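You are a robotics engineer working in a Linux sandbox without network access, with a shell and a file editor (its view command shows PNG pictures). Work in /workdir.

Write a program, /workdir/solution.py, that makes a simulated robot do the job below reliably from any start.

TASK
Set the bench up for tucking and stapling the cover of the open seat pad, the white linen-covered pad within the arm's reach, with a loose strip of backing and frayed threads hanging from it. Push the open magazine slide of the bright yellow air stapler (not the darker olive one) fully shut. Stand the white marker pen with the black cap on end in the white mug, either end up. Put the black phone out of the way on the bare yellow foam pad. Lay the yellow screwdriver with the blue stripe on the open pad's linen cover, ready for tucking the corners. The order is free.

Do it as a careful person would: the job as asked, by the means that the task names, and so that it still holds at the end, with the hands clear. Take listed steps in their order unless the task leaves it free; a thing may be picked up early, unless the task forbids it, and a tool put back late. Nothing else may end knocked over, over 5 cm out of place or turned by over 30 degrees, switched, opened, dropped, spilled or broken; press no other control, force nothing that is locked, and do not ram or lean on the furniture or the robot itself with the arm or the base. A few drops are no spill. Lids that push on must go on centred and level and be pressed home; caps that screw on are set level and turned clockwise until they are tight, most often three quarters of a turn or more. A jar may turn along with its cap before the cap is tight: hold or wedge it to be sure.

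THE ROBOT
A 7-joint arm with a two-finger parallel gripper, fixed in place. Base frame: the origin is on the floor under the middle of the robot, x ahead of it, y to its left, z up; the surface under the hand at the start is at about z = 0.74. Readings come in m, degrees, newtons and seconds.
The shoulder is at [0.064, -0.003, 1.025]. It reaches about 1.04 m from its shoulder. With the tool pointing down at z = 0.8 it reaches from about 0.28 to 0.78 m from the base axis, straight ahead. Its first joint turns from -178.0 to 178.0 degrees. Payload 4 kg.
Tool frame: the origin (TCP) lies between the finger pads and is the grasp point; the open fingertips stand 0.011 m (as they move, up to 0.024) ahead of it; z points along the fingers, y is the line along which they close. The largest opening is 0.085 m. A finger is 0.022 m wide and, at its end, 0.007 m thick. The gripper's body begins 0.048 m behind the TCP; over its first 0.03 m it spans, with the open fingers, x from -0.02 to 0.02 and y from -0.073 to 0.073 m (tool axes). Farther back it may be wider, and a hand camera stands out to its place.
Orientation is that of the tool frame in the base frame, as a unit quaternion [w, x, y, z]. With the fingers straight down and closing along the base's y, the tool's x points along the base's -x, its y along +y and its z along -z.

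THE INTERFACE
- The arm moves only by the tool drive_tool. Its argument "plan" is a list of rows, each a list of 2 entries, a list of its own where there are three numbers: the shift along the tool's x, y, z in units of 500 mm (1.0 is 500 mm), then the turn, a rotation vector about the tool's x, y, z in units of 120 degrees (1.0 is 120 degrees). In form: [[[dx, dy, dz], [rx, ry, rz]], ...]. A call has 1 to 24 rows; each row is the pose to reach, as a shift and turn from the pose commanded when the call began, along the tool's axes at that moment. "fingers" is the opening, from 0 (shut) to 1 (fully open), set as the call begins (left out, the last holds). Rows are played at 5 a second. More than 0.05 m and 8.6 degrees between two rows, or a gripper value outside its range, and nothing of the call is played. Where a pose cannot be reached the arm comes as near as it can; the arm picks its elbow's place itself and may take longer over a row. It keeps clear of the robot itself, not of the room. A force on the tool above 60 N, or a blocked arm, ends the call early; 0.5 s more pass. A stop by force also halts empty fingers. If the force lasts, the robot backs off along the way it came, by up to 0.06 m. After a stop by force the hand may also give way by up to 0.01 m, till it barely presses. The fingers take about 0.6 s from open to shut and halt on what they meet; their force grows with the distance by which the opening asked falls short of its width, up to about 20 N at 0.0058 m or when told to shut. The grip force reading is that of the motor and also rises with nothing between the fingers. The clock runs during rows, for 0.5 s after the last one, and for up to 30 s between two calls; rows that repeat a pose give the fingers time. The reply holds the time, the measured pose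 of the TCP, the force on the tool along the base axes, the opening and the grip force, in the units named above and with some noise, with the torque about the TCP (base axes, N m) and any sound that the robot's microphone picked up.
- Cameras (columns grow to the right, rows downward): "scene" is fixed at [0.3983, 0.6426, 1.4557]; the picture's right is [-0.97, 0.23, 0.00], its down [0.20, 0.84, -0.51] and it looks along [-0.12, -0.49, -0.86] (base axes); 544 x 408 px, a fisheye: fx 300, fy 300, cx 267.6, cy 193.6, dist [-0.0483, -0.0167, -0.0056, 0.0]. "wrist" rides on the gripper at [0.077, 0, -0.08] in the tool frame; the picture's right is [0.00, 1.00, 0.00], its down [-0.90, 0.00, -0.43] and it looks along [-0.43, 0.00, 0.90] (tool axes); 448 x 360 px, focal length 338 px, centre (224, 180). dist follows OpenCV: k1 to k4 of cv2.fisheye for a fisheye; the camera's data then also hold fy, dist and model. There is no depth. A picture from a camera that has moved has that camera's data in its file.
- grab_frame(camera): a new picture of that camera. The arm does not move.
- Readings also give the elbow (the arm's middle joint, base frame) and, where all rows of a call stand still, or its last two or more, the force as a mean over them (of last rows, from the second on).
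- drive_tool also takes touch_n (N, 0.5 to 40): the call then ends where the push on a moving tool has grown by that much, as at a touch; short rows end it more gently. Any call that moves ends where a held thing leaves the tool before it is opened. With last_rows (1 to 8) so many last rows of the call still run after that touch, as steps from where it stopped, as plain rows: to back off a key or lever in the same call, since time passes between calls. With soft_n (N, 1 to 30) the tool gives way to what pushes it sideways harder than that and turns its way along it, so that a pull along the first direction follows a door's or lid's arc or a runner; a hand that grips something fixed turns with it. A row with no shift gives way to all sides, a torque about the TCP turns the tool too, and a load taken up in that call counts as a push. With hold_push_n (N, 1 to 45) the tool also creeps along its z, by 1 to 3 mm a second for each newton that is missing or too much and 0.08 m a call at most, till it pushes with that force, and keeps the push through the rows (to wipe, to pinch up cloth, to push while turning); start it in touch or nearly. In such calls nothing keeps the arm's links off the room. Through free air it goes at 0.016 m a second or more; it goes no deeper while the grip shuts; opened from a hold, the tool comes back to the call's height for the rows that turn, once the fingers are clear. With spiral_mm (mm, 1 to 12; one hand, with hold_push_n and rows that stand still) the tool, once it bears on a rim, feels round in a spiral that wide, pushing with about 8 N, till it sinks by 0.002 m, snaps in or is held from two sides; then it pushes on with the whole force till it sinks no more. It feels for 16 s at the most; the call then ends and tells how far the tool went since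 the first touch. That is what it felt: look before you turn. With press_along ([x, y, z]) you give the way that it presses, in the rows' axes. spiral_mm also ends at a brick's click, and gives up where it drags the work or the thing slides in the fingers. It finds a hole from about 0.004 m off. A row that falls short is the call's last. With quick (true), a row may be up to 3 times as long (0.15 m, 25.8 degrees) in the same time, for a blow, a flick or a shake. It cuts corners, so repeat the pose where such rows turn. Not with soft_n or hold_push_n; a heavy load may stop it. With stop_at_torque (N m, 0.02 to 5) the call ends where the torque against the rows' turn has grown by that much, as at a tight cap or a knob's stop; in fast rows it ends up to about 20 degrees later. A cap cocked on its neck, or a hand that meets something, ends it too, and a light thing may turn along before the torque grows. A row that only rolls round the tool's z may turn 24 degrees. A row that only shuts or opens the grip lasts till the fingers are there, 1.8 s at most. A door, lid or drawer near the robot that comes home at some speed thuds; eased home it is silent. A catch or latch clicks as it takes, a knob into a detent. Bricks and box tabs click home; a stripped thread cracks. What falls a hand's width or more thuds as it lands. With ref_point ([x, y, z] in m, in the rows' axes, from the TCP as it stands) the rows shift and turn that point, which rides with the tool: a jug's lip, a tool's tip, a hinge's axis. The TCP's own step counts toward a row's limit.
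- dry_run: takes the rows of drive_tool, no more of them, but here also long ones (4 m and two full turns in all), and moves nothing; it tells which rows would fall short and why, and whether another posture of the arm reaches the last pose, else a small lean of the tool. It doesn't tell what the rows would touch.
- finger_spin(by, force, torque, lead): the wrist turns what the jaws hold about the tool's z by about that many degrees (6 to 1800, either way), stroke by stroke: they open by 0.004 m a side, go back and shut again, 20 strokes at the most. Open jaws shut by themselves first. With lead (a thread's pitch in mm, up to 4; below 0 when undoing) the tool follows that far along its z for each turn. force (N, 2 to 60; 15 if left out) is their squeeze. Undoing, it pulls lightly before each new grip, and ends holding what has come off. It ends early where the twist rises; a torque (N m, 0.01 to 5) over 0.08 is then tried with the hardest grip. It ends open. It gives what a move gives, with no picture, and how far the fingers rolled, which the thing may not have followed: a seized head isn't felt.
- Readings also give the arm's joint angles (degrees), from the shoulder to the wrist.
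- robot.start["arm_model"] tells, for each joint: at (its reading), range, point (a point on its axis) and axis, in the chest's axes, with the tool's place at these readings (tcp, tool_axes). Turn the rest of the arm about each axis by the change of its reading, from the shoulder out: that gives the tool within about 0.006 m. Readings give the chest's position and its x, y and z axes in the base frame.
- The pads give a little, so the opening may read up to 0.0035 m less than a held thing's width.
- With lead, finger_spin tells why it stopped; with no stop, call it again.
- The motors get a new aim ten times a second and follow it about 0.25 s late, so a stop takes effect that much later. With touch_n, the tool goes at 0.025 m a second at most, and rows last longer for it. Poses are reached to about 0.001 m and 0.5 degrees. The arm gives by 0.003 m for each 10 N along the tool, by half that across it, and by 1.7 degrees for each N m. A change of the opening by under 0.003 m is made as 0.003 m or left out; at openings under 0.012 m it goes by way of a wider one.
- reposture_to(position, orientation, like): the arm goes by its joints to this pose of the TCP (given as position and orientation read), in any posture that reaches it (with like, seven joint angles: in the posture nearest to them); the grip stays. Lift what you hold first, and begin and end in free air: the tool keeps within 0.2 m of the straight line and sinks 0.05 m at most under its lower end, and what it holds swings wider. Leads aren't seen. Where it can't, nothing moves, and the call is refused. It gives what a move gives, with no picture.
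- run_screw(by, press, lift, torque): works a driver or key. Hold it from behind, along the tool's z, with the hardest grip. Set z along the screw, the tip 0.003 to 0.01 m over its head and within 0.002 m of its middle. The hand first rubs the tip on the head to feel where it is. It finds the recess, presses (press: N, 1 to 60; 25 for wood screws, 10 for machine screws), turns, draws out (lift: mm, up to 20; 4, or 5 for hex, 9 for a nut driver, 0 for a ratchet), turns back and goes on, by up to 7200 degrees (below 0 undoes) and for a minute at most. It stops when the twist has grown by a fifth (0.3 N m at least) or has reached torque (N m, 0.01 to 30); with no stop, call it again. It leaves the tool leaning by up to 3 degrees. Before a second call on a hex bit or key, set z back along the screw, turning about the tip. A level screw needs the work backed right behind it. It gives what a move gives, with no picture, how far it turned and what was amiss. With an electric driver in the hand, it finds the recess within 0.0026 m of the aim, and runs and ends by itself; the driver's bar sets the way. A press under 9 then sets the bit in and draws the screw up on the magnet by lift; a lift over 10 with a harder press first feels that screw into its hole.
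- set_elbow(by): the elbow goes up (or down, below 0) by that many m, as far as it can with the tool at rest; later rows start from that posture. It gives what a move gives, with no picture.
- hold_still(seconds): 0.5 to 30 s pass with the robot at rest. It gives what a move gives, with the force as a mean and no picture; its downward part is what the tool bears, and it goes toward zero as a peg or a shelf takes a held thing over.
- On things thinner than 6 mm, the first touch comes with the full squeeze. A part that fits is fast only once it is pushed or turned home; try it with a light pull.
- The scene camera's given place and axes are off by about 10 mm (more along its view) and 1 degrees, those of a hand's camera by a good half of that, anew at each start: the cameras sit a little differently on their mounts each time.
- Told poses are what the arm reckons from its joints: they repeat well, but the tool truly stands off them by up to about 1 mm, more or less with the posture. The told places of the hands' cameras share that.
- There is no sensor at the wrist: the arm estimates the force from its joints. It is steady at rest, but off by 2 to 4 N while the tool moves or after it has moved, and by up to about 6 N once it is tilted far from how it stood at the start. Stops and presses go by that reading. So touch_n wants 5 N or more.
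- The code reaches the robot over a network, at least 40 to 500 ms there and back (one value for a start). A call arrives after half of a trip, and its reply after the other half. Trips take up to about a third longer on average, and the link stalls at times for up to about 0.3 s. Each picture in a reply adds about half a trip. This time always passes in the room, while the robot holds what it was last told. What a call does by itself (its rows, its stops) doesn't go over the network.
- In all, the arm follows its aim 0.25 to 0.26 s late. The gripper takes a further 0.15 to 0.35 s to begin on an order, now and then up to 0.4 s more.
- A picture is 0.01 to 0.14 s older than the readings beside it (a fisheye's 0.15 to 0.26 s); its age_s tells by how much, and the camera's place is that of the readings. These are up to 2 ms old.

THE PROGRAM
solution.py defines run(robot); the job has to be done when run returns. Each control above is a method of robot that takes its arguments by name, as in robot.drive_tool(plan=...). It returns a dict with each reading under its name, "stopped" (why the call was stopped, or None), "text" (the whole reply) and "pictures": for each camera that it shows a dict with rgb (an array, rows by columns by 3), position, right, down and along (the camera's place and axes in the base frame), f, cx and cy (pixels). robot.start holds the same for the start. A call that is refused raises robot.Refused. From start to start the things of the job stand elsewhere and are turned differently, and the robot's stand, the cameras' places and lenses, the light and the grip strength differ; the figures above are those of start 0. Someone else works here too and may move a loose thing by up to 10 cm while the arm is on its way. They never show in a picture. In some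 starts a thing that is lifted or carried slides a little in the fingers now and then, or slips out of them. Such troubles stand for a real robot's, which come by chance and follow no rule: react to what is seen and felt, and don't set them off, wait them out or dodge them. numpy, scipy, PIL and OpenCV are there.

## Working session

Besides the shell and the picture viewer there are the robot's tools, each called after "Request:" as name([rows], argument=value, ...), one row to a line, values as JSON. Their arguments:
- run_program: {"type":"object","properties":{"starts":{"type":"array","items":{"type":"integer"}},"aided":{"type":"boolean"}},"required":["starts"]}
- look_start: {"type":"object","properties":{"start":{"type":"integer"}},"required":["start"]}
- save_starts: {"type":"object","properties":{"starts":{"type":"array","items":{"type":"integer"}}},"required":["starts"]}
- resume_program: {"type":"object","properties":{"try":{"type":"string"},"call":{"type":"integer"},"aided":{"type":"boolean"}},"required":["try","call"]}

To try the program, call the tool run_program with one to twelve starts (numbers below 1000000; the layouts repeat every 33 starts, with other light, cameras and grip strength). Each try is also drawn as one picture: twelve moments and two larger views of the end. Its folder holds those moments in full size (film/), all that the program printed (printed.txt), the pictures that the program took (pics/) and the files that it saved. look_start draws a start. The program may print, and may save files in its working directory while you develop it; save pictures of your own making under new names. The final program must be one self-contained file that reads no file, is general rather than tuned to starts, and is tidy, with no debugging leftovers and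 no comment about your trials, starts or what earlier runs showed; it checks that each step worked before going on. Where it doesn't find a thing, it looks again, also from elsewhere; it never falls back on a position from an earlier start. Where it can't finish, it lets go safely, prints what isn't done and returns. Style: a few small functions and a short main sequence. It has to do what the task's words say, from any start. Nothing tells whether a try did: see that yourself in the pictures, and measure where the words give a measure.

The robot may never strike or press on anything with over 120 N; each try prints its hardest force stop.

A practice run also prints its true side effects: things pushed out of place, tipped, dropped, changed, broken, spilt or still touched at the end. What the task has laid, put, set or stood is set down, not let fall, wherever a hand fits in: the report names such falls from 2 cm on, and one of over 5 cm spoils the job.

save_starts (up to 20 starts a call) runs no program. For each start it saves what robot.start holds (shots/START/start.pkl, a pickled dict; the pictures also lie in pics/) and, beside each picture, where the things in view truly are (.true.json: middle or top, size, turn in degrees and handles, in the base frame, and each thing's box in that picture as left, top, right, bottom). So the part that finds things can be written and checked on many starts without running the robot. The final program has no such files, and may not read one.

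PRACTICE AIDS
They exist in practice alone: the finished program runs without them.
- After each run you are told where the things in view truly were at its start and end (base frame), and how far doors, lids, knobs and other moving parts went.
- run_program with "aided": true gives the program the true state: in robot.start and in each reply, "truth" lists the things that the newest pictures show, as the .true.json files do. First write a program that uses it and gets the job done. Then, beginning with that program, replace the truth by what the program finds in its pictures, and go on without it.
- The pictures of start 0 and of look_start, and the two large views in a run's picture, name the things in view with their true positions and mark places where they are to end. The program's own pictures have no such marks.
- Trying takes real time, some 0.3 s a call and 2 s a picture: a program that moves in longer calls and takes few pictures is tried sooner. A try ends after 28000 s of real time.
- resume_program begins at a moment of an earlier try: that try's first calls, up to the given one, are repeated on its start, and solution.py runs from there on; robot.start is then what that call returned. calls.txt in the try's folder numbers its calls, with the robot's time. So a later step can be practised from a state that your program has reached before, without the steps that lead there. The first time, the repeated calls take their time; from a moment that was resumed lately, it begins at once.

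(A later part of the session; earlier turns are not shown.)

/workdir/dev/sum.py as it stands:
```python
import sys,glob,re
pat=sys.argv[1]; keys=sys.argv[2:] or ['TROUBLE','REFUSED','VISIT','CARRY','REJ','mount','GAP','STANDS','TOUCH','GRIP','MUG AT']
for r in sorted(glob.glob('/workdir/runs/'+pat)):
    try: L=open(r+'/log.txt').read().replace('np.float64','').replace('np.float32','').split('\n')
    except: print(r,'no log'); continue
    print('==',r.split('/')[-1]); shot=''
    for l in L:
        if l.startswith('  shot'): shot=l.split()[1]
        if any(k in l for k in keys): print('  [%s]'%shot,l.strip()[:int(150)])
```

Request:
run_program(starts=[66,34,35,38,39,40,42,44,47,48,53,54], aided=true)

```text
start 66: the program ran to its end; ended at 858 s after 427 calls; force stops 0; side effects: none; picture: runs/018_start66/film.png
truly, at the start (base frame, m): yellow air stapler magazine slide middle [0.322, 0.297, 0.762], slid to 0.08 (shut 0.0, open 0.11); mobile phone middle [0.55, 0.173, 0.745], turned -149.0 degrees; foam of the bare seat pad top [0.763, 0.623, 0.796], turned -49.0 degrees; marker pen middle [0.662, 0.024, 0.749], turned -40.0 degrees; mug middle [0.779, 0.067, 0.787], turned -166.0 degrees; blue-striped screwdriver middle [0.42, 0.528, 0.755], turned -45.0 degrees; linen cover middle [-0.023, 0.754, 0.778], its own corners [[-0.336, 0.604, 0.743], [0.074, 0.461, 0.751], [0.269, 0.859, 0.742], [-0.108, 1.051, 0.742]], 83% lying open
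truly, at the end (base frame, m): yellow air stapler magazine slide middle [0.379, 0.353, 0.762], slid to -0.0 (shut 0.0, open 0.11); mobile phone middle [0.662, 0.341, 0.769], turned -98.0 degrees; marker pen middle [0.794, 0.073, 0.814], turned -38.0 degrees; mug middle [0.779, 0.067, 0.787], turned -166.0 degrees; linen cover middle [-0.023, 0.754, 0.778], its own corners [[-0.337, 0.603, 0.747], [0.074, 0.461, 0.75], [0.269, 0.859, 0.742], [-0.108, 1.051, 0.742]], 83% lying open
truly, parts that move: yellow air stapler magazine slide slides from 0 (shut) to 110 (open) mm: 80 at the start, -0 to 80 on the way, -0 at the end; yellow air stapler trigger turns from 0 (shut) to 14 (open) degrees: -0 at the start, -0 to -0 on the way, -0 at the end
TROUBLE phone the thing slipped out of the fingers
TROUBLE phone the thing slipped out of the fingers
TROUBLE phone the fingers did not close on the phone
TROUBLE marker the thing slipped out of the fingers
TROUBLE marker the thing slipped out of the fingers
TROUBLE phone the fingers did not close on the phone
TROUBLE phone the phone has moved
TROUBLE phone the phone has moved
TROUBLE phone the fingers did not close on the phone
TROUBLE phone the phone has moved
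TROUBLE phone the fingers did not close on the phone
Done: shut the stapler's magazine.
Done: lay the screwdriver on the linen pad.
Not done: put the phone on the foam pad (the fingers did not close on the phone).
Done: stand the marker in the mug.

start 34: the program ran to its end; ended at 769 s after 354 calls; force stops 0; side effects: none; picture: runs/018_start34/film.png
truly, at the start (base frame, m): yellow air stapler magazine slide middle [0.538, -0.068, 0.762], slid to 0.08 (shut 0.0, open 0.11); mobile phone middle [0.518, -0.27, 0.745], turned 5.0 degrees; foam of the bare seat pad top [1.08, -0.15, 0.796], turned -94.0 degrees; marker pen middle [0.62, -0.478, 0.749], turned 53.0 degrees; mug middle [0.688, -0.336, 0.787], turned -28.0 degrees; blue-striped screwdriver middle [0.675, 0.137, 0.755], turned 167.0 degrees; linen cover middle [0.617, 0.499, 0.778], its own corners [[0.29, 0.614, 0.743], [0.478, 0.223, 0.751], [0.898, 0.367, 0.742], [0.767, 0.77, 0.742]], 83% lying open
truly, at the end (base frame, m): yellow air stapler magazine slide middle [0.618, -0.068, 0.762], slid to -0.0 (shut 0.0, open 0.11); mobile phone middle [0.977, -0.072, 0.801], turned 85.0 degrees; foam of the bare seat pad top [1.08, -0.15, 0.796], turned -94.0 degrees; marker pen middle [0.672, -0.33, 0.814], turned -118.0 degrees; mug middle [0.688, -0.336, 0.787], turned -28.0 degrees; blue-striped screwdriver middle [0.527, 0.465, 0.811], turned -73.0 degrees; linen cover middle [0.617, 0.499, 0.778], its own corners [[0.288, 0.615, 0.747], [0.478, 0.223, 0.75], [0.898, 0.367, 0.742], [0.767, 0.77, 0.742]], 83% lying open; yellow air stapler hose coupler middle [0.519, 0.01, 0.762], turned -90.0 degrees; yellow air stapler middle [0.645, -0.009, 0.762], turned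 -90.0 degrees
truly, parts that move: yellow air stapler magazine slide slides from 0 (shut) to 110 (open) mm: 80 at the start, -0 to 80 on the way, -0 at the end; yellow air stapler trigger turns from 0 (shut) to 14 (open) degrees: -0 at the start, -0 to -0 on the way, -0 at the end; olive air stapler magazine slide slides from 0 (shut) to 110 (open) mm: 0 at the start, 0 to 0 on the way, 0 at the end; olive air stapler trigger turns from 0 (shut) to 14 (open) degrees: -0 at the start, -0 to -0 on the way, -0 at the end
TROUBLE marker the marker has moved
TROUBLE marker the marker has moved
TROUBLE marker the marker has moved
TROUBLE marker the mug has moved
TROUBLE marker the marker has moved
TROUBLE marker the thing slipped out of the fingers
Done: shut the stapler's magazine.
Done: lay the screwdriver on the linen pad.
Done: put the phone on the foam pad.
Done: stand the marker in the mug.

start 35: the program ran to its end; ended at 867 s after 357 calls; force stops 0; side effects: none; picture: runs/018_start35/film.png
truly, at the start (base frame, m): yellow air stapler magazine slide middle [0.438, -0.118, 0.762], slid to 0.08 (shut 0.0, open 0.11); mobile phone middle [0.428, -0.29, 0.745], turned -89.0 degrees; foam of the bare seat pad top [0.98, -0.2, 0.796], turned -94.0 degrees; marker pen middle [0.496, -0.393, 0.749], turned -169.0 degrees; mug middle [0.635, -0.569, 0.787], turned -56.0 degrees; blue-striped screwdriver middle [0.557, 0.111, 0.755], turned 174.0 degrees; linen cover middle [0.517, 0.449, 0.778], its own corners [[0.19, 0.564, 0.743], [0.378, 0.173, 0.751], [0.798, 0.317, 0.742], [0.667, 0.719, 0.742]], 83% lying open
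truly, at the end (base frame, m): yellow air stapler magazine slide middle [0.518, -0.118, 0.762], slid to -0.0 (shut 0.0, open 0.11); mobile phone middle [0.428, -0.29, 0.745], turned -89.0 degrees; foam of the bare seat pad top [0.98, -0.2, 0.796], turned -94.0 degrees; marker pen middle [0.622, -0.553, 0.814], turned -76.0 degrees; mug middle [0.635, -0.569, 0.787], turned -56.0 degrees; blue-striped screwdriver middle [0.555, 0.345, 0.811], turned -166.0 degrees; linen cover middle [0.517, 0.449, 0.778], its own corners [[0.188, 0.565, 0.747], [0.378, 0.173, 0.751], [0.798, 0.317, 0.742], [0.667, 0.719, 0.742]], 83% lying open
truly, parts that move: yellow air stapler magazine slide slides from 0 (shut) to 110 (open) mm: 80 at the start, -0 to 80 on the way, -0 at the end; yellow air stapler trigger turns from 0 (shut) to 14 (open) degrees: -0 at the start, -0 to -0 on the way, -0 at the end
TROUBLE phone the phone has moved
TROUBLE phone the phone has moved
TROUBLE phone the phone has moved
TROUBLE phone the phone has moved
TROUBLE phone the phone has moved
TROUBLE phone the phone has moved
TROUBLE phone the phone has moved
TROUBLE phone the phone has moved
TROUBLE phone the phone has moved
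Done: shut the stapler's magazine.
Done: lay the screwdriver on the linen pad.
Not done: put the phone on the foam pad (the phone has moved).
Done: stand the marker in the mug.

start 38: the program ran to its end; ended at 483 s after 229 calls; force stops 0; side effects: none; picture: runs/018_start38/film.png
truly, at the start (base frame, m): yellow air stapler magazine slide middle [0.438, 0.082, 0.762], slid to 0.08 (shut 0.0, open 0.11); mobile phone middle [0.457, -0.027, 0.745], turned 89.0 degrees; foam of the bare seat pad top [0.98, 0.0, 0.796], turned -94.0 degrees; marker pen middle [0.394, -0.388, 0.749], turned -78.0 degrees; mug middle [0.551, -0.256, 0.787], turned 94.0 degrees; blue-striped screwdriver middle [0.736, 0.302, 0.755], turned 6.0 degrees; linen cover middle [0.517, 0.649, 0.778], its own corners [[0.19, 0.764, 0.743], [0.378, 0.373, 0.751], [0.798, 0.517, 0.742], [0.667, 0.919, 0.742]], 83% lying open; yellow air stapler hose coupler middle [0.419, 0.16, 0.762], turned -90.0 degrees
truly, at the end (base frame, m): yellow air stapler magazine slide middle [0.518, 0.082, 0.762], slid to -0.0 (shut 0.0, open 0.11); mobile phone middle [0.915, -0.045, 0.801], turned -91.0 degrees; foam of the bare seat pad top [0.98, 0.0, 0.796], turned -94.0 degrees; marker pen middle [0.551, -0.275, 0.814], turned 160.0 degrees; mug middle [0.551, -0.256, 0.787], turned 94.0 degrees; blue-striped screwdriver middle [0.56, 0.563, 0.812], turned 26.0 degrees; linen cover middle [0.517, 0.649, 0.778], its own corners [[0.188, 0.765, 0.747], [0.378, 0.373, 0.751], [0.798, 0.517, 0.742], [0.667, 0.919, 0.742]], 83% lying open; yellow air stapler trigger middle [0.573, 0.12, 0.762], turned to -0.0 degrees (shut 0.0, open 14.0); yellow air stapler middle [0.545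, 0.141, 0.762], turned -90.0 degrees; yellow air stapler hose coupler middle [0.419, 0.16, 0.762], turned -90.0 degrees
truly, parts that move: yellow air stapler magazine slide slides from 0 (shut) to 110 (open) mm: 80 at the start, -0 to 80 on the way, -0 at the end; yellow air stapler trigger turns from 0 (shut) to 14 (open) degrees: -0 at the start, -0 to -0 on the way, -0 at the end; press ram slides from 0 (shut) to 66 (open) mm: -0 at the start, -0 to -0 on the way, -0 at the end
TROUBLE marker the marker has moved
Done: shut the stapler's magazine.
Done: lay the screwdriver on the linen pad.
Done: put the phone on the foam pad.
Done: stand the marker in the mug.

start 39: the program ran to its end; ended at 713 s after 332 calls; force stops 0; side effects: none; picture: runs/018_start39/film.png
truly, at the start (base frame, m): yellow air stapler magazine slide middle [0.488, -0.118, 0.762], slid to 0.08 (shut 0.0, open 0.11); mobile phone middle [0.489, -0.276, 0.745], turned -11.0 degrees; foam of the bare seat pad top [1.03, -0.2, 0.796], turned -94.0 degrees; marker pen middle [0.478, -0.544, 0.749], turned 178.0 degrees; mug middle [0.637, -0.582, 0.787], turned -66.0 degrees; blue-striped screwdriver middle [0.904, 0.108, 0.755], turned 0.0 degrees; linen cover middle [0.567, 0.449, 0.778], its own corners [[0.24, 0.564, 0.743], [0.428, 0.173, 0.751], [0.848, 0.317, 0.742], [0.717, 0.719, 0.742]], 83% lying open; yellow air stapler hose coupler middle [0.469, -0.04, 0.762], turned -90.0 degrees; yellow air stapler middle [0.594, -0.059, 0.762], turned -90.0 degrees; yellow air stapler trigger middle [0.623, -0.08, 0.762], turned to -0.0 degrees (shut 0.0, open 14.0)
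truly, at the end (base frame, m): mobile phone middle [0.952, -0.077, 0.8], turned -91.0 degrees; foam of the bare seat pad top [1.03, -0.2, 0.796], turned -94.0 degrees; marker pen middle [0.628, -0.562, 0.814], turned -76.0 degrees; mug middle [0.637, -0.582, 0.787], turned -66.0 degrees; blue-striped screwdriver middle [0.587, 0.433, 0.813], turned 40.0 degrees; linen cover middle [0.567, 0.449, 0.778], its own corners [[0.238, 0.565, 0.747], [0.428, 0.173, 0.751], [0.848, 0.317, 0.742], [0.717, 0.719, 0.742]], 83% lying open
truly, parts that move: yellow air stapler magazine slide slides from 0 (shut) to 110 (open) mm: 80 at the start, -0 to 80 on the way, -0 at the end; yellow air stapler trigger turns from 0 (shut) to 14 (open) degrees: -0 at the start, -0 to -0 on the way, -0 at the end
TROUBLE marker the marker has moved
TROUBLE marker the marker has moved
TROUBLE marker the marker has moved
TROUBLE marker the marker has moved
TROUBLE marker the marker has moved
TROUBLE marker the marker has moved
Done: shut the stapler's magazine.
Done: lay the screwdriver on the linen pad.
Done: put the phone on the foam pad.
Done: stand the marker in the mug.

start 40: the program ran to its end; ended at 460 s after 224 calls; force stops 0; side effects: none; picture: runs/018_start40/film.png
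truly, at the start (base frame, m): yellow air stapler magazine slide middle [0.464, 0.155, 0.762], slid to 0.08 (shut 0.0, open 0.11); mobile phone middle [0.665, 0.129, 0.745], turned 145.0 degrees; foam of the bare seat pad top [0.905, 0.481, 0.796], turned -49.0 degrees; marker pen middle [0.716, -0.112, 0.749], turned 121.0 degrees; mug middle [0.812, 0.032, 0.787], turned -150.0 degrees; blue-striped screwdriver middle [0.418, 0.41, 0.755], turned -128.0 degrees; linen cover middle [0.119, 0.612, 0.778], its own corners [[-0.194, 0.463, 0.743], [0.216, 0.319, 0.751], [0.41, 0.718, 0.742], [0.033, 0.91, 0.742]], 83% lying open; backing strip middle [0.01, 0.398, 0.718], its own corners [[-0.165, 0.457, 0.681], [0.161, 0.292, 0.681], [0.184, 0.336, 0.753], [-0.142, 0.502, 0.753]], 60% lying open
truly, at the end (base frame, m): yellow air stapler magazine slide middle [0.52, 0.212, 0.762], slid to 0.0001 (shut 0.0, open 0.11); marker pen middle [0.832, 0.048, 0.814], turned 56.0 degrees; mug middle [0.812, 0.032, 0.787], turned -150.0 degrees; blue-striped screwdriver middle [0.185, 0.585, 0.813], turned -98.0 degrees; linen cover middle [0.119, 0.612, 0.778], its own corners [[-0.196, 0.462, 0.747], [0.215, 0.319, 0.751], [0.41, 0.718, 0.742], [0.033, 0.91, 0.742]], 83% lying open; yellow air stapler hose coupler middle [0.395, 0.198, 0.762], turned -45.0 degrees; yellow air stapler middle [0.497, 0.273, 0.762], turned -45.0 degrees
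truly, parts that move: yellow air stapler magazine slide slides from 0 (shut) to 110 (open) mm: 80 at the start, 0.1 to 80 on the way, 0.1 at the end; yellow air stapler trigger turns from 0 (shut) to 14 (open) degrees: -0 at the start, -0 to -0 on the way, -0 at the end; olive air stapler magazine slide slides from 0 (shut) to 110 (open) mm: 0 at the start, 0 to 0 on the way, 0 at the end
TROUBLE marker the marker has moved
Done: shut the stapler's magazine.
Done: lay the screwdriver on the linen pad.
Done: put the phone on the foam pad.
Done: stand the marker in the mug.

start 42: the program ran to its end; ended at 452 s after 204 calls; force stops 0; side effects: none; picture: runs/018_start42/film.png
truly, at the start (base frame, m): yellow air stapler magazine slide middle [0.438, -0.068, 0.762], slid to 0.08 (shut 0.0, open 0.11); mobile phone middle [0.497, -0.229, 0.745], turned -91.0 degrees; foam of the bare seat pad top [0.98, -0.15, 0.796], turned -94.0 degrees; marker pen middle [0.442, -0.522, 0.749], turned 8.0 degrees; mug middle [0.567, -0.407, 0.787], turned -169.0 degrees; blue-striped screwdriver middle [0.589, 0.161, 0.755], turned -172.0 degrees; linen cover middle [0.517, 0.499, 0.778], its own corners [[0.19, 0.614, 0.743], [0.378, 0.223, 0.751], [0.798, 0.367, 0.742], [0.667, 0.77, 0.742]], 83% lying open; yellow air stapler hose coupler middle [0.419, 0.01, 0.762], turned -90.0 degrees; yellow air stapler trigger middle [0.573, -0.03, 0.762], turned to -0.0 degrees (shut 0.0, open 14.0); yellow air stapler middle [0.545, -0.008, 0.762], turned -90.0 degrees; loose thread middle [0.667, -0.126, 0.741]
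truly, at the end (base frame, m): yellow air stapler magazine slide middle [0.518, -0.068, 0.762], slid to -0.0 (shut 0.0, open 0.11); mobile phone middle [0.914, -0.052, 0.801], turned -91.0 degrees; foam of the bare seat pad top [0.98, -0.15, 0.796], turned -94.0 degrees; marker pen middle [0.582, -0.401, 0.814], turned 22.0 degrees; mug middle [0.567, -0.407, 0.787], turned -169.0 degrees; blue-striped screwdriver middle [0.451, 0.474, 0.813], turned -92.0 degrees; linen cover middle [0.517, 0.499, 0.778], its own corners [[0.188, 0.615, 0.747], [0.378, 0.223, 0.751], [0.798, 0.367, 0.742], [0.667, 0.77, 0.742]], 83% lying open; yellow air stapler trigger middle [0.573, -0.03, 0.762], turned to -0.0 degrees (shut 0.0, open 14.0); yellow air stapler middle [0.545, -0.009, 0.762], turned -90.0 degrees; yellow air stapler hose coupler middle [0.419, 0.01, 0.762], turned -90.0 degrees
truly, parts that move: yellow air stapler magazine slide slides from 0 (shut) to 110 (open) mm: 80 at the start, -0 to 80 on the way, -0 at the end; yellow air stapler trigger turns from 0 (shut) to 14 (open) degrees: -0 at the start, -0 to -0 on the way, -0 at the end; olive air stapler magazine slide slides from 0 (shut) to 110 (open) mm: 0 at the start, 0 to 0 on the way, 0 at the end
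Done: shut the stapler's magazine.
Done: lay the screwdriver on the linen pad.
Done: put the phone on the foam pad.
Done: stand the marker in the mug.

start 44: the program ran to its end; ended at 544 s after 253 calls; force stops 0; side effects: none; picture: runs/018_start44/film.png
truly, at the start (base frame, m): yellow air stapler magazine slide middle [0.534, 0.155, 0.762], slid to 0.08 (shut 0.0, open 0.11); mobile phone middle [0.692, 0.059, 0.745], turned 47.0 degrees; foam of the bare seat pad top [0.976, 0.481, 0.796], turned -49.0 degrees; marker pen middle [0.769, -0.105, 0.749], turned 30.0 degrees; mug middle [0.788, 0.153, 0.787], turned -113.0 degrees; blue-striped screwdriver middle [0.632, 0.386, 0.755], turned -45.0 degrees; linen cover middle [0.19, 0.612, 0.778], its own corners [[-0.123, 0.463, 0.743], [0.286, 0.319, 0.751], [0.481, 0.718, 0.742], [0.104, 0.91, 0.742]], 83% lying open
truly, at the end (base frame, m): yellow air stapler magazine slide middle [0.591, 0.212, 0.762], slid to 0.0001 (shut 0.0, open 0.11); mobile phone middle [0.845, 0.522, 0.8], turned 127.0 degrees; foam of the bare seat pad top [0.976, 0.481, 0.796], turned -49.0 degrees; marker pen middle [0.797, 0.171, 0.814], turned -39.0 degrees; mug middle [0.788, 0.153, 0.787], turned -113.0 degrees; blue-striped screwdriver middle [0.2, 0.628, 0.813], turned 5.0 degrees; linen cover middle [0.19, 0.612, 0.778], its own corners [[-0.125, 0.462, 0.747], [0.286, 0.319, 0.751], [0.481, 0.718, 0.742], [0.104, 0.91, 0.742]], 83% lying open; yellow air stapler middle [0.568, 0.273, 0.762], turned -45.0 degrees; yellow air stapler hose coupler middle [0.466, 0.197, 0.762], turned -45.0 degrees
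truly, parts that move: yellow air stapler magazine slide slides from 0 (shut) to 110 (open) mm: 80 at the start, 0.1 to 80 on the way, 0.1 at the end; yellow air stapler trigger turns from 0 (shut) to 14 (open) degrees: -0 at the start, -0 to -0 on the way, -0 at the end
TROUBLE phone the thing slipped out of the fingers
TROUBLE marker the thing slipped out of the fingers
Done: shut the stapler's magazine.
Done: lay the screwdriver on the linen pad.
Done: put the phone on the foam pad.
Done: stand the marker in the mug.

start 47: the program ran to its end; ended at 461 s after 200 calls; force stops 0; side effects: none; picture: runs/018_start47/film.png
truly, at the start (base frame, m): yellow air stapler magazine slide middle [0.488, 0.232, 0.762], slid to 0.08 (shut 0.0, open 0.11); mobile phone middle [0.603, 0.103, 0.745], turned -90.0 degrees; foam of the bare seat pad top [1.03, 0.15, 0.796], turned -94.0 degrees; marker pen middle [0.484, 0.082, 0.749], turned -89.0 degrees; mug middle [0.671, -0.144, 0.787], turned 15.0 degrees; blue-striped screwdriver middle [0.533, 0.45, 0.755], turned 174.0 degrees; linen cover middle [0.567, 0.799, 0.778], its own corners [[0.24, 0.914, 0.743], [0.428, 0.523, 0.751], [0.848, 0.667, 0.742], [0.717, 1.069, 0.742]], 83% lying open
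truly, at the end (base frame, m): yellow air stapler magazine slide middle [0.568, 0.232, 0.762], slid to -0.0 (shut 0.0, open 0.11); mobile phone middle [0.938, 0.054, 0.801], turned -90.0 degrees; foam of the bare seat pad top [1.03, 0.15, 0.796], turned -94.0 degrees; marker pen middle [0.653, -0.148, 0.814], turned -75.0 degrees; mug middle [0.671, -0.144, 0.787], turned 15.0 degrees; linen cover middle [0.567, 0.799, 0.778], its own corners [[0.238, 0.915, 0.747], [0.428, 0.523, 0.751], [0.848, 0.667, 0.742], [0.717, 1.069, 0.742]], 83% lying open; yellow air stapler trigger middle [0.623, 0.27, 0.762], turned to -0.0 degrees (shut 0.0, open 14.0); yellow air stapler hose coupler middle [0.469, 0.31, 0.762], turned -90.0 degrees; yellow air stapler middle [0.595, 0.291, 0.762], turned -90.0 degrees
truly, parts that move: yellow air stapler magazine slide slides from 0 (shut) to 110 (open) mm: 80 at the start, -0 to 80 on the way, -0 at the end; yellow air stapler trigger turns from 0 (shut) to 14 (open) degrees: -0 at the start, -0 to -0 on the way, -0 at the end
Done: shut the stapler's magazine.
Done: lay the screwdriver on the linen pad.
Done: put the phone on the foam pad.
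Done: stand the marker in the mug.

start 48: the program ran to its end; ended at 438 s after 213 calls; force stops 0; side effects: none; picture: runs/018_start48/film.png
truly, at the start (base frame, m): yellow air stapler magazine slide middle [0.388, -0.368, 0.762], slid to 0.08 (shut 0.0, open 0.11); mobile phone middle [0.529, -0.529, 0.745], turned 73.0 degrees; foam of the bare seat pad top [0.93, -0.45, 0.796], turned -94.0 degrees; marker pen middle [0.371, -0.8, 0.749], turned -84.0 degrees; mug middle [0.537, -0.761, 0.787], turned -22.0 degrees; blue-striped screwdriver middle [0.763, -0.163, 0.755], turned 1.0 degrees; linen cover middle [0.467, 0.199, 0.778], its own corners [[0.14, 0.314, 0.743], [0.328, -0.077, 0.751], [0.748, 0.067, 0.742], [0.617, 0.47, 0.742]], 83% lying open; yellow air stapler middle [0.495, -0.308, 0.762], turned -90.0 degrees; yellow air stapler hose coupler middle [0.369, -0.29, 0.762], turned -90.0 degrees; yellow air stapler trigger middle [0.523, -0.33, 0.762], turned to -0.0 degrees (shut 0.0, open 14.0); loose thread middle [0.617, -0.426, 0.741]
truly, at the end (base frame, m): yellow air stapler magazine slide middle [0.468, -0.368, 0.762], slid to -0.0 (shut 0.0, open 0.11); mobile phone middle [0.884, -0.388, 0.801], turned 53.0 degrees; foam of the bare seat pad top [0.93, -0.45, 0.796], turned -94.0 degrees; marker pen middle [0.518, -0.752, 0.814], turned -30.0 degrees; mug middle [0.537, -0.761, 0.787], turned -22.0 degrees; blue-striped screwdriver middle [0.482, 0.173, 0.814], turned 31.0 degrees; linen cover middle [0.467, 0.199, 0.778], its own corners [[0.138, 0.315, 0.747], [0.328, -0.077, 0.751], [0.748, 0.067, 0.742], [0.617, 0.47, 0.742]], 83% lying open; yellow air stapler hose coupler middle [0.369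, -0.29, 0.762], turned -90.0 degrees; yellow air stapler middle [0.495, -0.309, 0.762], turned -90.0 degrees
truly, parts that move: yellow air stapler magazine slide slides from 0 (shut) to 110 (open) mm: 80 at the start, -0 to 80 on the way, -0 at the end; yellow air stapler trigger turns from 0 (shut) to 14 (open) degrees: -0 at the start, -0 to -0 on the way, -0 at the end; olive air stapler magazine slide slides from 0 (shut) to 110 (open) mm: 0 at the start, 0 to 0 on the way, 0 at the end; olive air stapler trigger turns from 0 (shut) to 14 (open) degrees: -0 at the start, -0 to -0 on the way, -0 at the end
Done: shut the stapler's magazine.
Done: lay the screwdriver on the linen pad.
Done: put the phone on the foam pad.
Done: stand the marker in the mug.

start 53: the program ran to its end; ended at 784 s after 391 calls; force stops 0; side effects: mobile phone was let fall 3 cm into its place; picture: runs/018_start53/film.png
truly, at the start (base frame, m): yellow air stapler magazine slide middle [0.464, 0.155, 0.762], slid to 0.08 (shut 0.0, open 0.11); mobile phone middle [0.583, 0.028, 0.745], turned -24.0 degrees; foam of the bare seat pad top [0.905, 0.481, 0.796], turned -49.0 degrees; marker pen middle [0.689, -0.074, 0.749], turned -13.0 degrees; mug middle [0.926, -0.046, 0.787], turned 40.0 degrees; blue-striped screwdriver middle [0.331, 0.33, 0.755], turned -136.0 degrees; linen cover middle [0.119, 0.612, 0.778], its own corners [[-0.194, 0.463, 0.743], [0.216, 0.319, 0.751], [0.411, 0.718, 0.742], [0.034, 0.91, 0.742]], 83% lying open; yellow air stapler hose coupler middle [0.395, 0.197, 0.762], turned -45.0 degrees; yellow air stapler trigger middle [0.532, 0.278, 0.762], turned to -0.0 degrees (shut 0.0, open 14.0); yellow air stapler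 middle [0.497, 0.273, 0.762], turned -45.0 degrees; loose thread middle [0.666, 0.276, 0.741]
truly, at the end (base frame, m): yellow air stapler magazine slide middle [0.52, 0.212, 0.762], slid to 0.0001 (shut 0.0, open 0.11); mobile phone middle [0.765, 0.319, 0.788], turned -41.0 degrees; foam of the bare seat pad top [0.905, 0.481, 0.796], turned -49.0 degrees; marker pen middle [0.908, -0.056, 0.814], turned 8.0 degrees; mug middle [0.926, -0.046, 0.787], turned 40.0 degrees; blue-striped screwdriver middle [0.216, 0.567, 0.811], turned -116.0 degrees; linen cover middle [0.119, 0.612, 0.778], its own corners [[-0.196, 0.462, 0.747], [0.216, 0.319, 0.751], [0.411, 0.718, 0.742], [0.034, 0.91, 0.742]], 83% lying open
truly, parts that move: yellow air stapler magazine slide slides from 0 (shut) to 110 (open) mm: 80 at the start, 0.1 to 80 on the way, 0.1 at the end; yellow air stapler trigger turns from 0 (shut) to 14 (open) degrees: -0 at the start, -0 to -0 on the way, -0 at the end
TROUBLE phone the thing slipped out of the fingers
TROUBLE phone the thing slipped out of the fingers
TROUBLE phone the phone has moved
TROUBLE marker the thing slipped out of the fingers
TROUBLE phone the phone has moved
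TROUBLE phone the phone has moved
TROUBLE phone the phone has moved
TROUBLE phone the phone has moved
TROUBLE phone the phone has moved
TROUBLE phone the phone has moved
Done: shut the stapler's magazine.
Done: lay the screwdriver on the linen pad.
Not done: put the phone on the foam pad (the phone has moved).
Done: stand the marker in the mug.

start 54: the program ran to its end; ended at 473 s after 226 calls; force stops 0; side effects: none; picture: runs/018_start54/film.png
truly, at the start (base frame, m): yellow air stapler magazine slide middle [0.438, -0.068, 0.762], slid to 0.08 (shut 0.0, open 0.11); mobile phone middle [0.552, -0.197, 0.745], turned -110.0 degrees; foam of the bare seat pad top [0.98, -0.15, 0.796], turned -94.0 degrees; marker pen middle [0.51, -0.446, 0.749], turned -154.0 degrees; mug middle [0.579, -0.337, 0.787], turned -169.0 degrees; blue-striped screwdriver middle [0.475, 0.129, 0.755], turned -175.0 degrees; linen cover middle [0.517, 0.499, 0.778], its own corners [[0.19, 0.614, 0.743], [0.378, 0.223, 0.751], [0.798, 0.367, 0.742], [0.667, 0.769, 0.742]], 83% lying open; yellow air stapler hose coupler middle [0.419, 0.01, 0.762], turned -90.0 degrees; yellow air stapler trigger middle [0.573, -0.03, 0.762], turned to -0.0 degrees (shut 0.0, open 14.0); yellow air stapler middle [0.545, -0.009, 0.762], turned -90.0 degrees; loose thread middle [0.667, -0.126, 0.741]
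truly, at the end (base frame, m): yellow air stapler magazine slide middle [0.518, -0.068, 0.762], slid to 0.0001 (shut 0.0, open 0.11); mobile phone middle [0.913, -0.069, 0.801], turned -100.0 degrees; foam of the bare seat pad top [0.98, -0.15, 0.796], turned -94.0 degrees; marker pen middle [0.594, -0.332, 0.814], turned -81.0 degrees; mug middle [0.579, -0.337, 0.787], turned -169.0 degrees; blue-striped screwdriver middle [0.448, 0.471, 0.813], turned -85.0 degrees; linen cover middle [0.517, 0.499, 0.778], its own corners [[0.188, 0.615, 0.747], [0.378, 0.223, 0.751], [0.798, 0.367, 0.742], [0.667, 0.769, 0.742]], 83% lying open; yellow air stapler trigger middle [0.573, -0.03, 0.762], turned to -0.0 degrees (shut 0.0, open 14.0); yellow air stapler hose coupler middle [0.419, 0.01, 0.762], turned -90.0 degrees
truly, parts that move: yellow air stapler magazine slide slides from 0 (shut) to 110 (open) mm: 80 at the start, 0.1 to 80 on the way, 0.1 at the end; yellow air stapler trigger turns from 0 (shut) to 14 (open) degrees: -0 at the start, -0 to -0 on the way, -0 at the end; olive air stapler magazine slide slides from 0 (shut) to 110 (open) mm: 0 at the start, 0 to 0 on the way, 0 at the end
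TROUBLE marker the marker has moved
Done: shut the stapler's magazine.
Done: lay the screwdriver on the linen pad.
Done: put the phone on the foam pad.
Done: stand the marker in the mug.
```

```bash
cd /workdir && python3 dev/sum.py '018_start35' TROUBLE 'sight phone' plan mount 'TRUE MOVE' | head -80; python3 dev/sum.py '018_start39' TROUBLE 'sight marker' plan mount 'TRUE MOVE' | head -60
```

```text
== 018_start35
  [6] sight phone q 0.77 seen 1.00 ok [ 0.435 -0.287  0.017  0.74 ] err 7.2 3.3 -0.0
  [7] sight phone q 0.73 seen 1.00 ok [ 0.422 -0.29   0.008  0.74 ] err -6.5 -0.1 -0.5
  [8] sight phone q 0.69 seen 1.00 ok [ 0.426 -0.285  0.004  0.74 ] err -2.1 4.5 -0.8
  [9] sight phone q 0.79 seen 1.00 ok [ 0.426 -0.287  3.146  0.74 ] err -2.3 3.0 -0.7
  [10] sight phone q 0.80 seen 0.81 ok [ 0.423 -0.288 -0.015  0.74 ] err -4.7 2.0 -1.8
  [11] sight phone q 0.70 seen 1.00 ok [ 0.419 -0.293  0.006  0.74 ] err -9.2 -3.3 -0.6
  [12] sight phone q 0.67 seen 1.00 ok [ 0.429 -0.294  0.016  0.74 ] err 0.7 -4.2 -0.1
  [12] mount [-6.44  1.17  5.7   1.    0.73 -0.43] [-0.7  1.2  1.5  0.5  0.3  0.2  0.7 -1.2 -2.6 -0.4 -0.1 -0.4 -0.2 -0.2
  [13] sight phone q 0.09 seen 1.00 REJ [ 0.297 -0.033  1.435  0.74 ] err -126.4 259.7 81.2
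  [17] plan screwdriver [array([ 0.   , -0.052,  1.   ]), array([0., 0.]), array([ 11.,  42.,  -0.,  76.,   0.,  62., -17.]), array([0.608, 0.359, 0.826]), a
  [20] TRUE MOVE screwdriver [0.557 0.111 3.037 0.74 ] [ 0.555  0.345 -2.897  0.795]
  [22] sight phone q 0.73 seen 1.00 ok [ 0.426 -0.291  0.022  0.74 ] err -1.9 -0.8 0.3
  [22] plan phone [array([0.875, 0.   , 1.   ]), array([35.,  0.]), array([ -25.,   64.,    0.,   47.,   15.,  101., -155.]), array([ 0.918, -0.092,  0.814])
  [23] sight phone q 0.62 seen 1.00 ok [ 0.425 -0.29  -0.011  0.74 ] err -2.8 0.2 -1.6
  [24] sight phone q 0.45 seen 0.93 REJ [ 0.404 -0.29   0.001  0.74 ] err -24.3 0.8 -1.0
  [24] TROUBLE phone the phone has moved
  [26] sight phone q 0.72 seen 1.00 ok [ 0.427 -0.291  0.015  0.74 ] err -0.6 -0.7 -0.1
  [26] plan phone [array([0.875, 0.   , 1.   ]), array([35.,  0.]), array([ -25.,   64.,    0.,   46.,   15.,  102., -155.]), array([ 0.918, -0.091,  0.814])
  [27] sight phone q 0.63 seen 1.00 ok [ 0.426 -0.29   0.006  0.74 ] err -2.5 0.5 -0.6
  [28] sight phone q 0.46 seen 0.93 REJ [ 0.405 -0.289 -0.008  0.74 ] err -23.1 1.1 -1.5
  [28] TROUBLE phone the phone has moved
  [30] sight phone q 0.72 seen 1.00 ok [ 0.427 -0.291  0.016  0.74 ] err -1.1 -1.1 -0.1
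  [30] plan phone [array([0.875, 0.   , 1.   ]), array([35.,  0.]), array([ -25.,   64.,    0.,   47.,   15.,  101., -155.]), array([ 0.918, -0.092,  0.814])
  [31] sight phone q 0.62 seen 1.00 ok [ 0.425 -0.29   0.013  0.74 ] err -3.0 0.2 -0.2
  [32] sight phone q 0.46 seen 0.81 REJ [ 0.407 -0.29  -0.032  0.74 ] err -21.3 0.9 -2.9
  [32] TROUBLE phone the phone has moved
  [35] plan marker [array([0.2  , 0.043, 1.   ]), array([30.,  0.]), array([-68.,  38.,  -0.,  98., -43.,  46., 109.]), array([ 0.621, -0.535,  0.865]), arra
  [38] TRUE MOVE marker [ 0.496 -0.393 -2.95   0.74 ] [ 0.623 -0.555 -1.85   0.798]
  [44] sight phone q 0.73 seen 1.00 ok [ 0.427 -0.291  0.002  0.74 ] err -1.2 -0.9 -0.9
  [44] plan phone [array([0.876, 0.   , 1.   ]), array([35.,  0.]), array([ -26.,   64.,    0.,   46.,   15.,  102., -155.]), array([ 0.917, -0.092,  0.814])
  [45] sight phone q 0.63 seen 1.00 ok [ 0.425 -0.29   0.008  0.74 ] err -3.1 0.1 -0.6
  [46] sight phone q 0.45 seen 0.92 REJ [ 0.404 -0.29  -0.003  0.74 ] err -23.7 0.9 -1.2
  [46] TROUBLE phone the phone has moved
  [48] sight phone q 0.73 seen 1.00 ok [ 0.426 -0.291  0.021  0.74 ] err -1.5 -0.9 0.2
  [48] plan phone [array([0.875, 0.   , 1.   ]), array([35.,  0.]), array([ -25.,   64.,    0.,   47.,   15.,  101., -155.]), array([ 0.918, -0.092,  0.814])
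  [49] sight phone q 0.63 seen 1.00 ok [ 0.426 -0.289  0.014  0.74 ] err -2.3 0.6 -0.2
  [50] sight phone q 0.46 seen 0.79 REJ [ 0.406 -0.289 -0.034  0.74 ] err -21.5 1.1 -3.0
  [50] TROUBLE phone the phone has moved
  [53] sight phone q 0.73 seen 1.00 ok [ 0.427 -0.292  0.013  0.74 ] err -1.5 -2.0 -0.2
  [53] plan phone [array([0.875, 0.   , 1.   ]), array([35.,  0.]), array([ -26.,   64.,    0.,   46.,   15.,  102., -155.]), array([ 0.919, -0.097,  0.814])
  [54] sight phone q 0.62 seen 1.00 ok [ 0.425 -0.29   0.007  0.74 ] err -2.7 0.2 -0.6
  [55] sight phone q 0.47 seen 0.87 REJ [ 0.405 -0.289 -0.011  0.74 ] err -23.0 1.2 -1.7
  [55] TROUBLE phone the phone has moved
  [61] sight phone q 0.73 seen 1.00 ok [ 0.427 -0.291  0.012  0.74 ] err -1.1 -0.7 -0.3
  [61] plan phone [array([0.875, 0.   , 1.   ]), array([35.,  0.]), array([ -25.,   64.,    0.,   46.,   15.,  102., -155.]), array([ 0.917, -0.092,  0.814])
  [62] sight phone q 0.64 seen 1.00 ok [ 0.425 -0.29   0.01   0.74 ] err -2.8 0.4 -0.4
  [63] sight phone q 0.46 seen 0.88 REJ [ 0.405 -0.29  -0.002  0.74 ] err -23.4 0.8 -1.1
  [63] TROUBLE phone the phone has moved
  [66] sight phone q 0.73 seen 1.00 ok [ 0.427 -0.29   0.013  0.74 ] err -1.4 -0.4 -0.2
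  [66] plan phone [array([0.875, 0.   , 1.   ]), array([35.,  0.]), array([ -25.,   64.,    0.,   47.,   15.,  101., -155.]), array([ 0.92 , -0.099,  0.814])
  [67] sight phone q 0.62 seen 1.00 ok [ 0.426 -0.29   0.003  0.74 ] err -2.2 -0.0 -0.8
  [68] sight phone q 0.47 seen 0.91 REJ [ 0.405 -0.289 -0.009  0.74 ] err -23.3 1.2 -1.5
  [68] TROUBLE phone the phone has moved
  [70] sight phone q 0.73 seen 1.00 ok [ 0.427 -0.292  0.006  0.74 ] err -0.9 -1.5 -0.7
  [70] plan phone [array([0.877, 0.   , 1.   ]), array([35.,  0.]), array([ -26.,   64.,    0.,   46.,   15.,  102., -155.]), array([ 0.917, -0.091,  0.814])
  [71] sight phone q 0.62 seen 1.00 ok [ 0.425 -0.29   0.018  0.74 ] err -3.2 0.4 0.0
  [72] sight phone q 0.45 seen 0.87 REJ [ 0.406 -0.29  -0.033  0.74 ] err -21.9 0.8 -2.9
  [72] TROUBLE phone the phone has moved
== 018_start39
  [6] sight marker q 0.57 seen 1.00 ok [ 0.47  -0.549  3.118  0.74 ] err 7.5 5.2 0.7
  [12] mount [-1.05  5.14  4.72  0.16 -0.86  0.29] [-0.1 -0.2 -0.6 -0.1  0.1 -0.6 -0.1  0.2  0.3  0.1 -0.1  1.4  0.1  0.
  [12] sight marker q 0.57 seen 1.00 ok [ 0.477 -0.544  3.107  0.74 ] err 0.7 -0.4 0.0
  [17] plan screwdriver [array([ 0.662, -0.052,  0.   ]), array([20.,  0.]), array([  9.,  56.,  -0.,  51.,   4.,  53., -11.]), array([0.542, 0.395, 0.828]),
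  [20] TRUE MOVE screwdriver [0.904 0.108 0.    0.74 ] [0.587 0.433 0.698 0.796]
  [22] plan phone [array([1., 0., 0.]), array([40.,  0.]), array([-55.,  63.,   0.,  53., -27.,  94., 140.]), array([ 0.951, -0.077,  0.814]), array([-6., 71
  [25] TRUE MOVE phone [ 0.489 -0.276  1.379  0.74 ] [ 0.952 -0.077 -0.017  0.794]
  [26] sight marker q 0.50 seen 0.93 ok [ 0.511 -0.545 -0.029  0.74 ] err -33.5 0.2 -179.7
  [28] sight marker q 0.75 seen 1.00 ok [ 0.477 -0.544  3.111  0.74 ] err 0.8 0.4 0.2
  [28] plan marker [array([0.2  , 0.043, 1.   ]), array([30.,  0.]), array([-74.,  46.,   0.,  80., -38.,  51.,  96.]), array([ 0.626, -0.545,  0.865]), arra
  [29] sight marker q 0.87 seen 0.55 ok [ 0.518 -0.545 -0.019  0.74 ] err -40.1 -0.5 -179.1
  [29] TROUBLE marker the marker has moved
  [30] sight marker q 0.75 seen 0.83 ok [ 0.474 -0.544  3.116  0.74 ] err 4.4 0.4 0.5
  [32] sight marker q 0.74 seen 1.00 ok [ 0.478 -0.544  3.112  0.74 ] err 0.5 0.1 0.3
  [32] plan marker [array([0.2  , 0.043, 1.   ]), array([30.,  0.]), array([-74.,  46.,   0.,  80., -38.,  51.,  96.]), array([ 0.626, -0.545,  0.865]), arra
  [33] sight marker q 0.75 seen 0.59 ok [ 0.519 -0.545 -0.018  0.74 ] err -41.0 -0.4 -179.0
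  [33] TROUBLE marker the marker has moved
  [34] sight marker q 0.74 seen 0.83 ok [ 0.475 -0.544  3.109  0.74 ] err 3.2 0.5 0.2
  [36] sight marker q 0.74 seen 1.00 ok [ 0.477 -0.544  3.11   0.74 ] err 0.6 0.5 0.2
  [36] plan marker [array([0.2  , 0.043, 1.   ]), array([30.,  0.]), array([-74.,  46.,   0.,  80., -38.,  51.,  95.]), array([ 0.627, -0.545,  0.865]), arra
  [37] sight marker q 0.82 seen 0.51 ok [ 0.478 -0.544  3.115  0.74 ] err -0.1 0.3 0.5
  [38] sight marker q 0.89 seen 0.50 ok [ 0.518 -0.545 -0.025  0.74 ] err -40.0 -0.1 -179.4
  [38] TROUBLE marker the marker has moved
  [42] sight marker q 0.75 seen 0.83 ok [ 0.475 -0.544  3.116  0.74 ] err 3.3 0.5 0.5
  [44] sight marker q 0.74 seen 1.00 ok [ 0.478 -0.544  3.111  0.74 ] err 0.5 0.4 0.2
  [44] plan marker [array([0.2  , 0.043, 1.   ]), array([30.,  0.]), array([-74.,  46.,   0.,  80., -38.,  51.,  95.]), array([ 0.627, -0.545,  0.865]), arra
  [45] sight marker q 0.76 seen 0.58 ok [ 0.519 -0.545 -0.025  0.74 ] err -40.8 0.0 -179.4
  [45] TROUBLE marker the marker has moved
  [46] sight marker q 0.76 seen 0.83 ok [ 0.474 -0.544  3.112  0.74 ] err 4.2 0.4 0.3
  [48] sight marker q 0.74 seen 1.00 ok [ 0.477 -0.544  3.111  0.74 ] err 0.7 0.4 0.2
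  [48] plan marker [array([0.2  , 0.043, 1.   ]), array([30.,  0.]), array([-74.,  46.,   0.,  80., -38.,  51.,  96.]), array([ 0.626, -0.545,  0.865]), arra
  [49] sight marker q 0.83 seen 0.55 ok [ 0.518 -0.545 -0.018  0.74 ] err -40.5 -0.4 -179.1
  [49] TROUBLE marker the marker has moved
  [50] sight marker q 0.76 seen 0.83 ok [ 0.474 -0.544  3.115  0.74 ] err 3.7 0.6 0.5
  [52] sight marker q 0.74 seen 1.00 ok [ 0.477 -0.544  3.116  0.74 ] err 0.6 0.4 0.5
  [52] plan marker [array([0.2  , 0.043, 1.   ]), array([30.,  0.]), array([-74.,  46.,   0.,  79., -38.,  51.,  96.]), array([ 0.626, -0.545,  0.865]), arra
  [53] sight marker q 0.86 seen 0.54 ok [ 0.518 -0.545 -0.026  0.74 ] err -40.0 -0.3 -179.5
  [53] TROUBLE marker the marker has moved
  [57] sight marker q 0.75 seen 0.83 ok [ 0.473 -0.544  3.113  0.74 ] err 4.8 0.3 0.4
  [59] sight marker q 0.75 seen 1.00 ok [ 0.478 -0.544  9.394  0.74 ] err 0.5 0.5 0.2
  [59] plan marker [array([0.2  , 0.043, 1.   ]), array([30.,  0.]), array([-74.,  46.,   0.,  80., -38.,  51.,  95.]), array([ 0.626, -0.545,  0.865]), arra
  [60] sight marker q 0.82 seen 0.55 ok [ 0.478 -0.544  3.11   0.74 ] err -0.2 0.2 0.2
  [61] sight marker q 0.83 seen 0.50 ok [ 0.478 -0.544  9.393  0.74 ] err 0.4 0.4 0.2
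  [62] TRUE MOVE marker [ 0.478 -0.544  3.107  0.74 ] [ 0.629 -0.565 -0.244  0.796]
```

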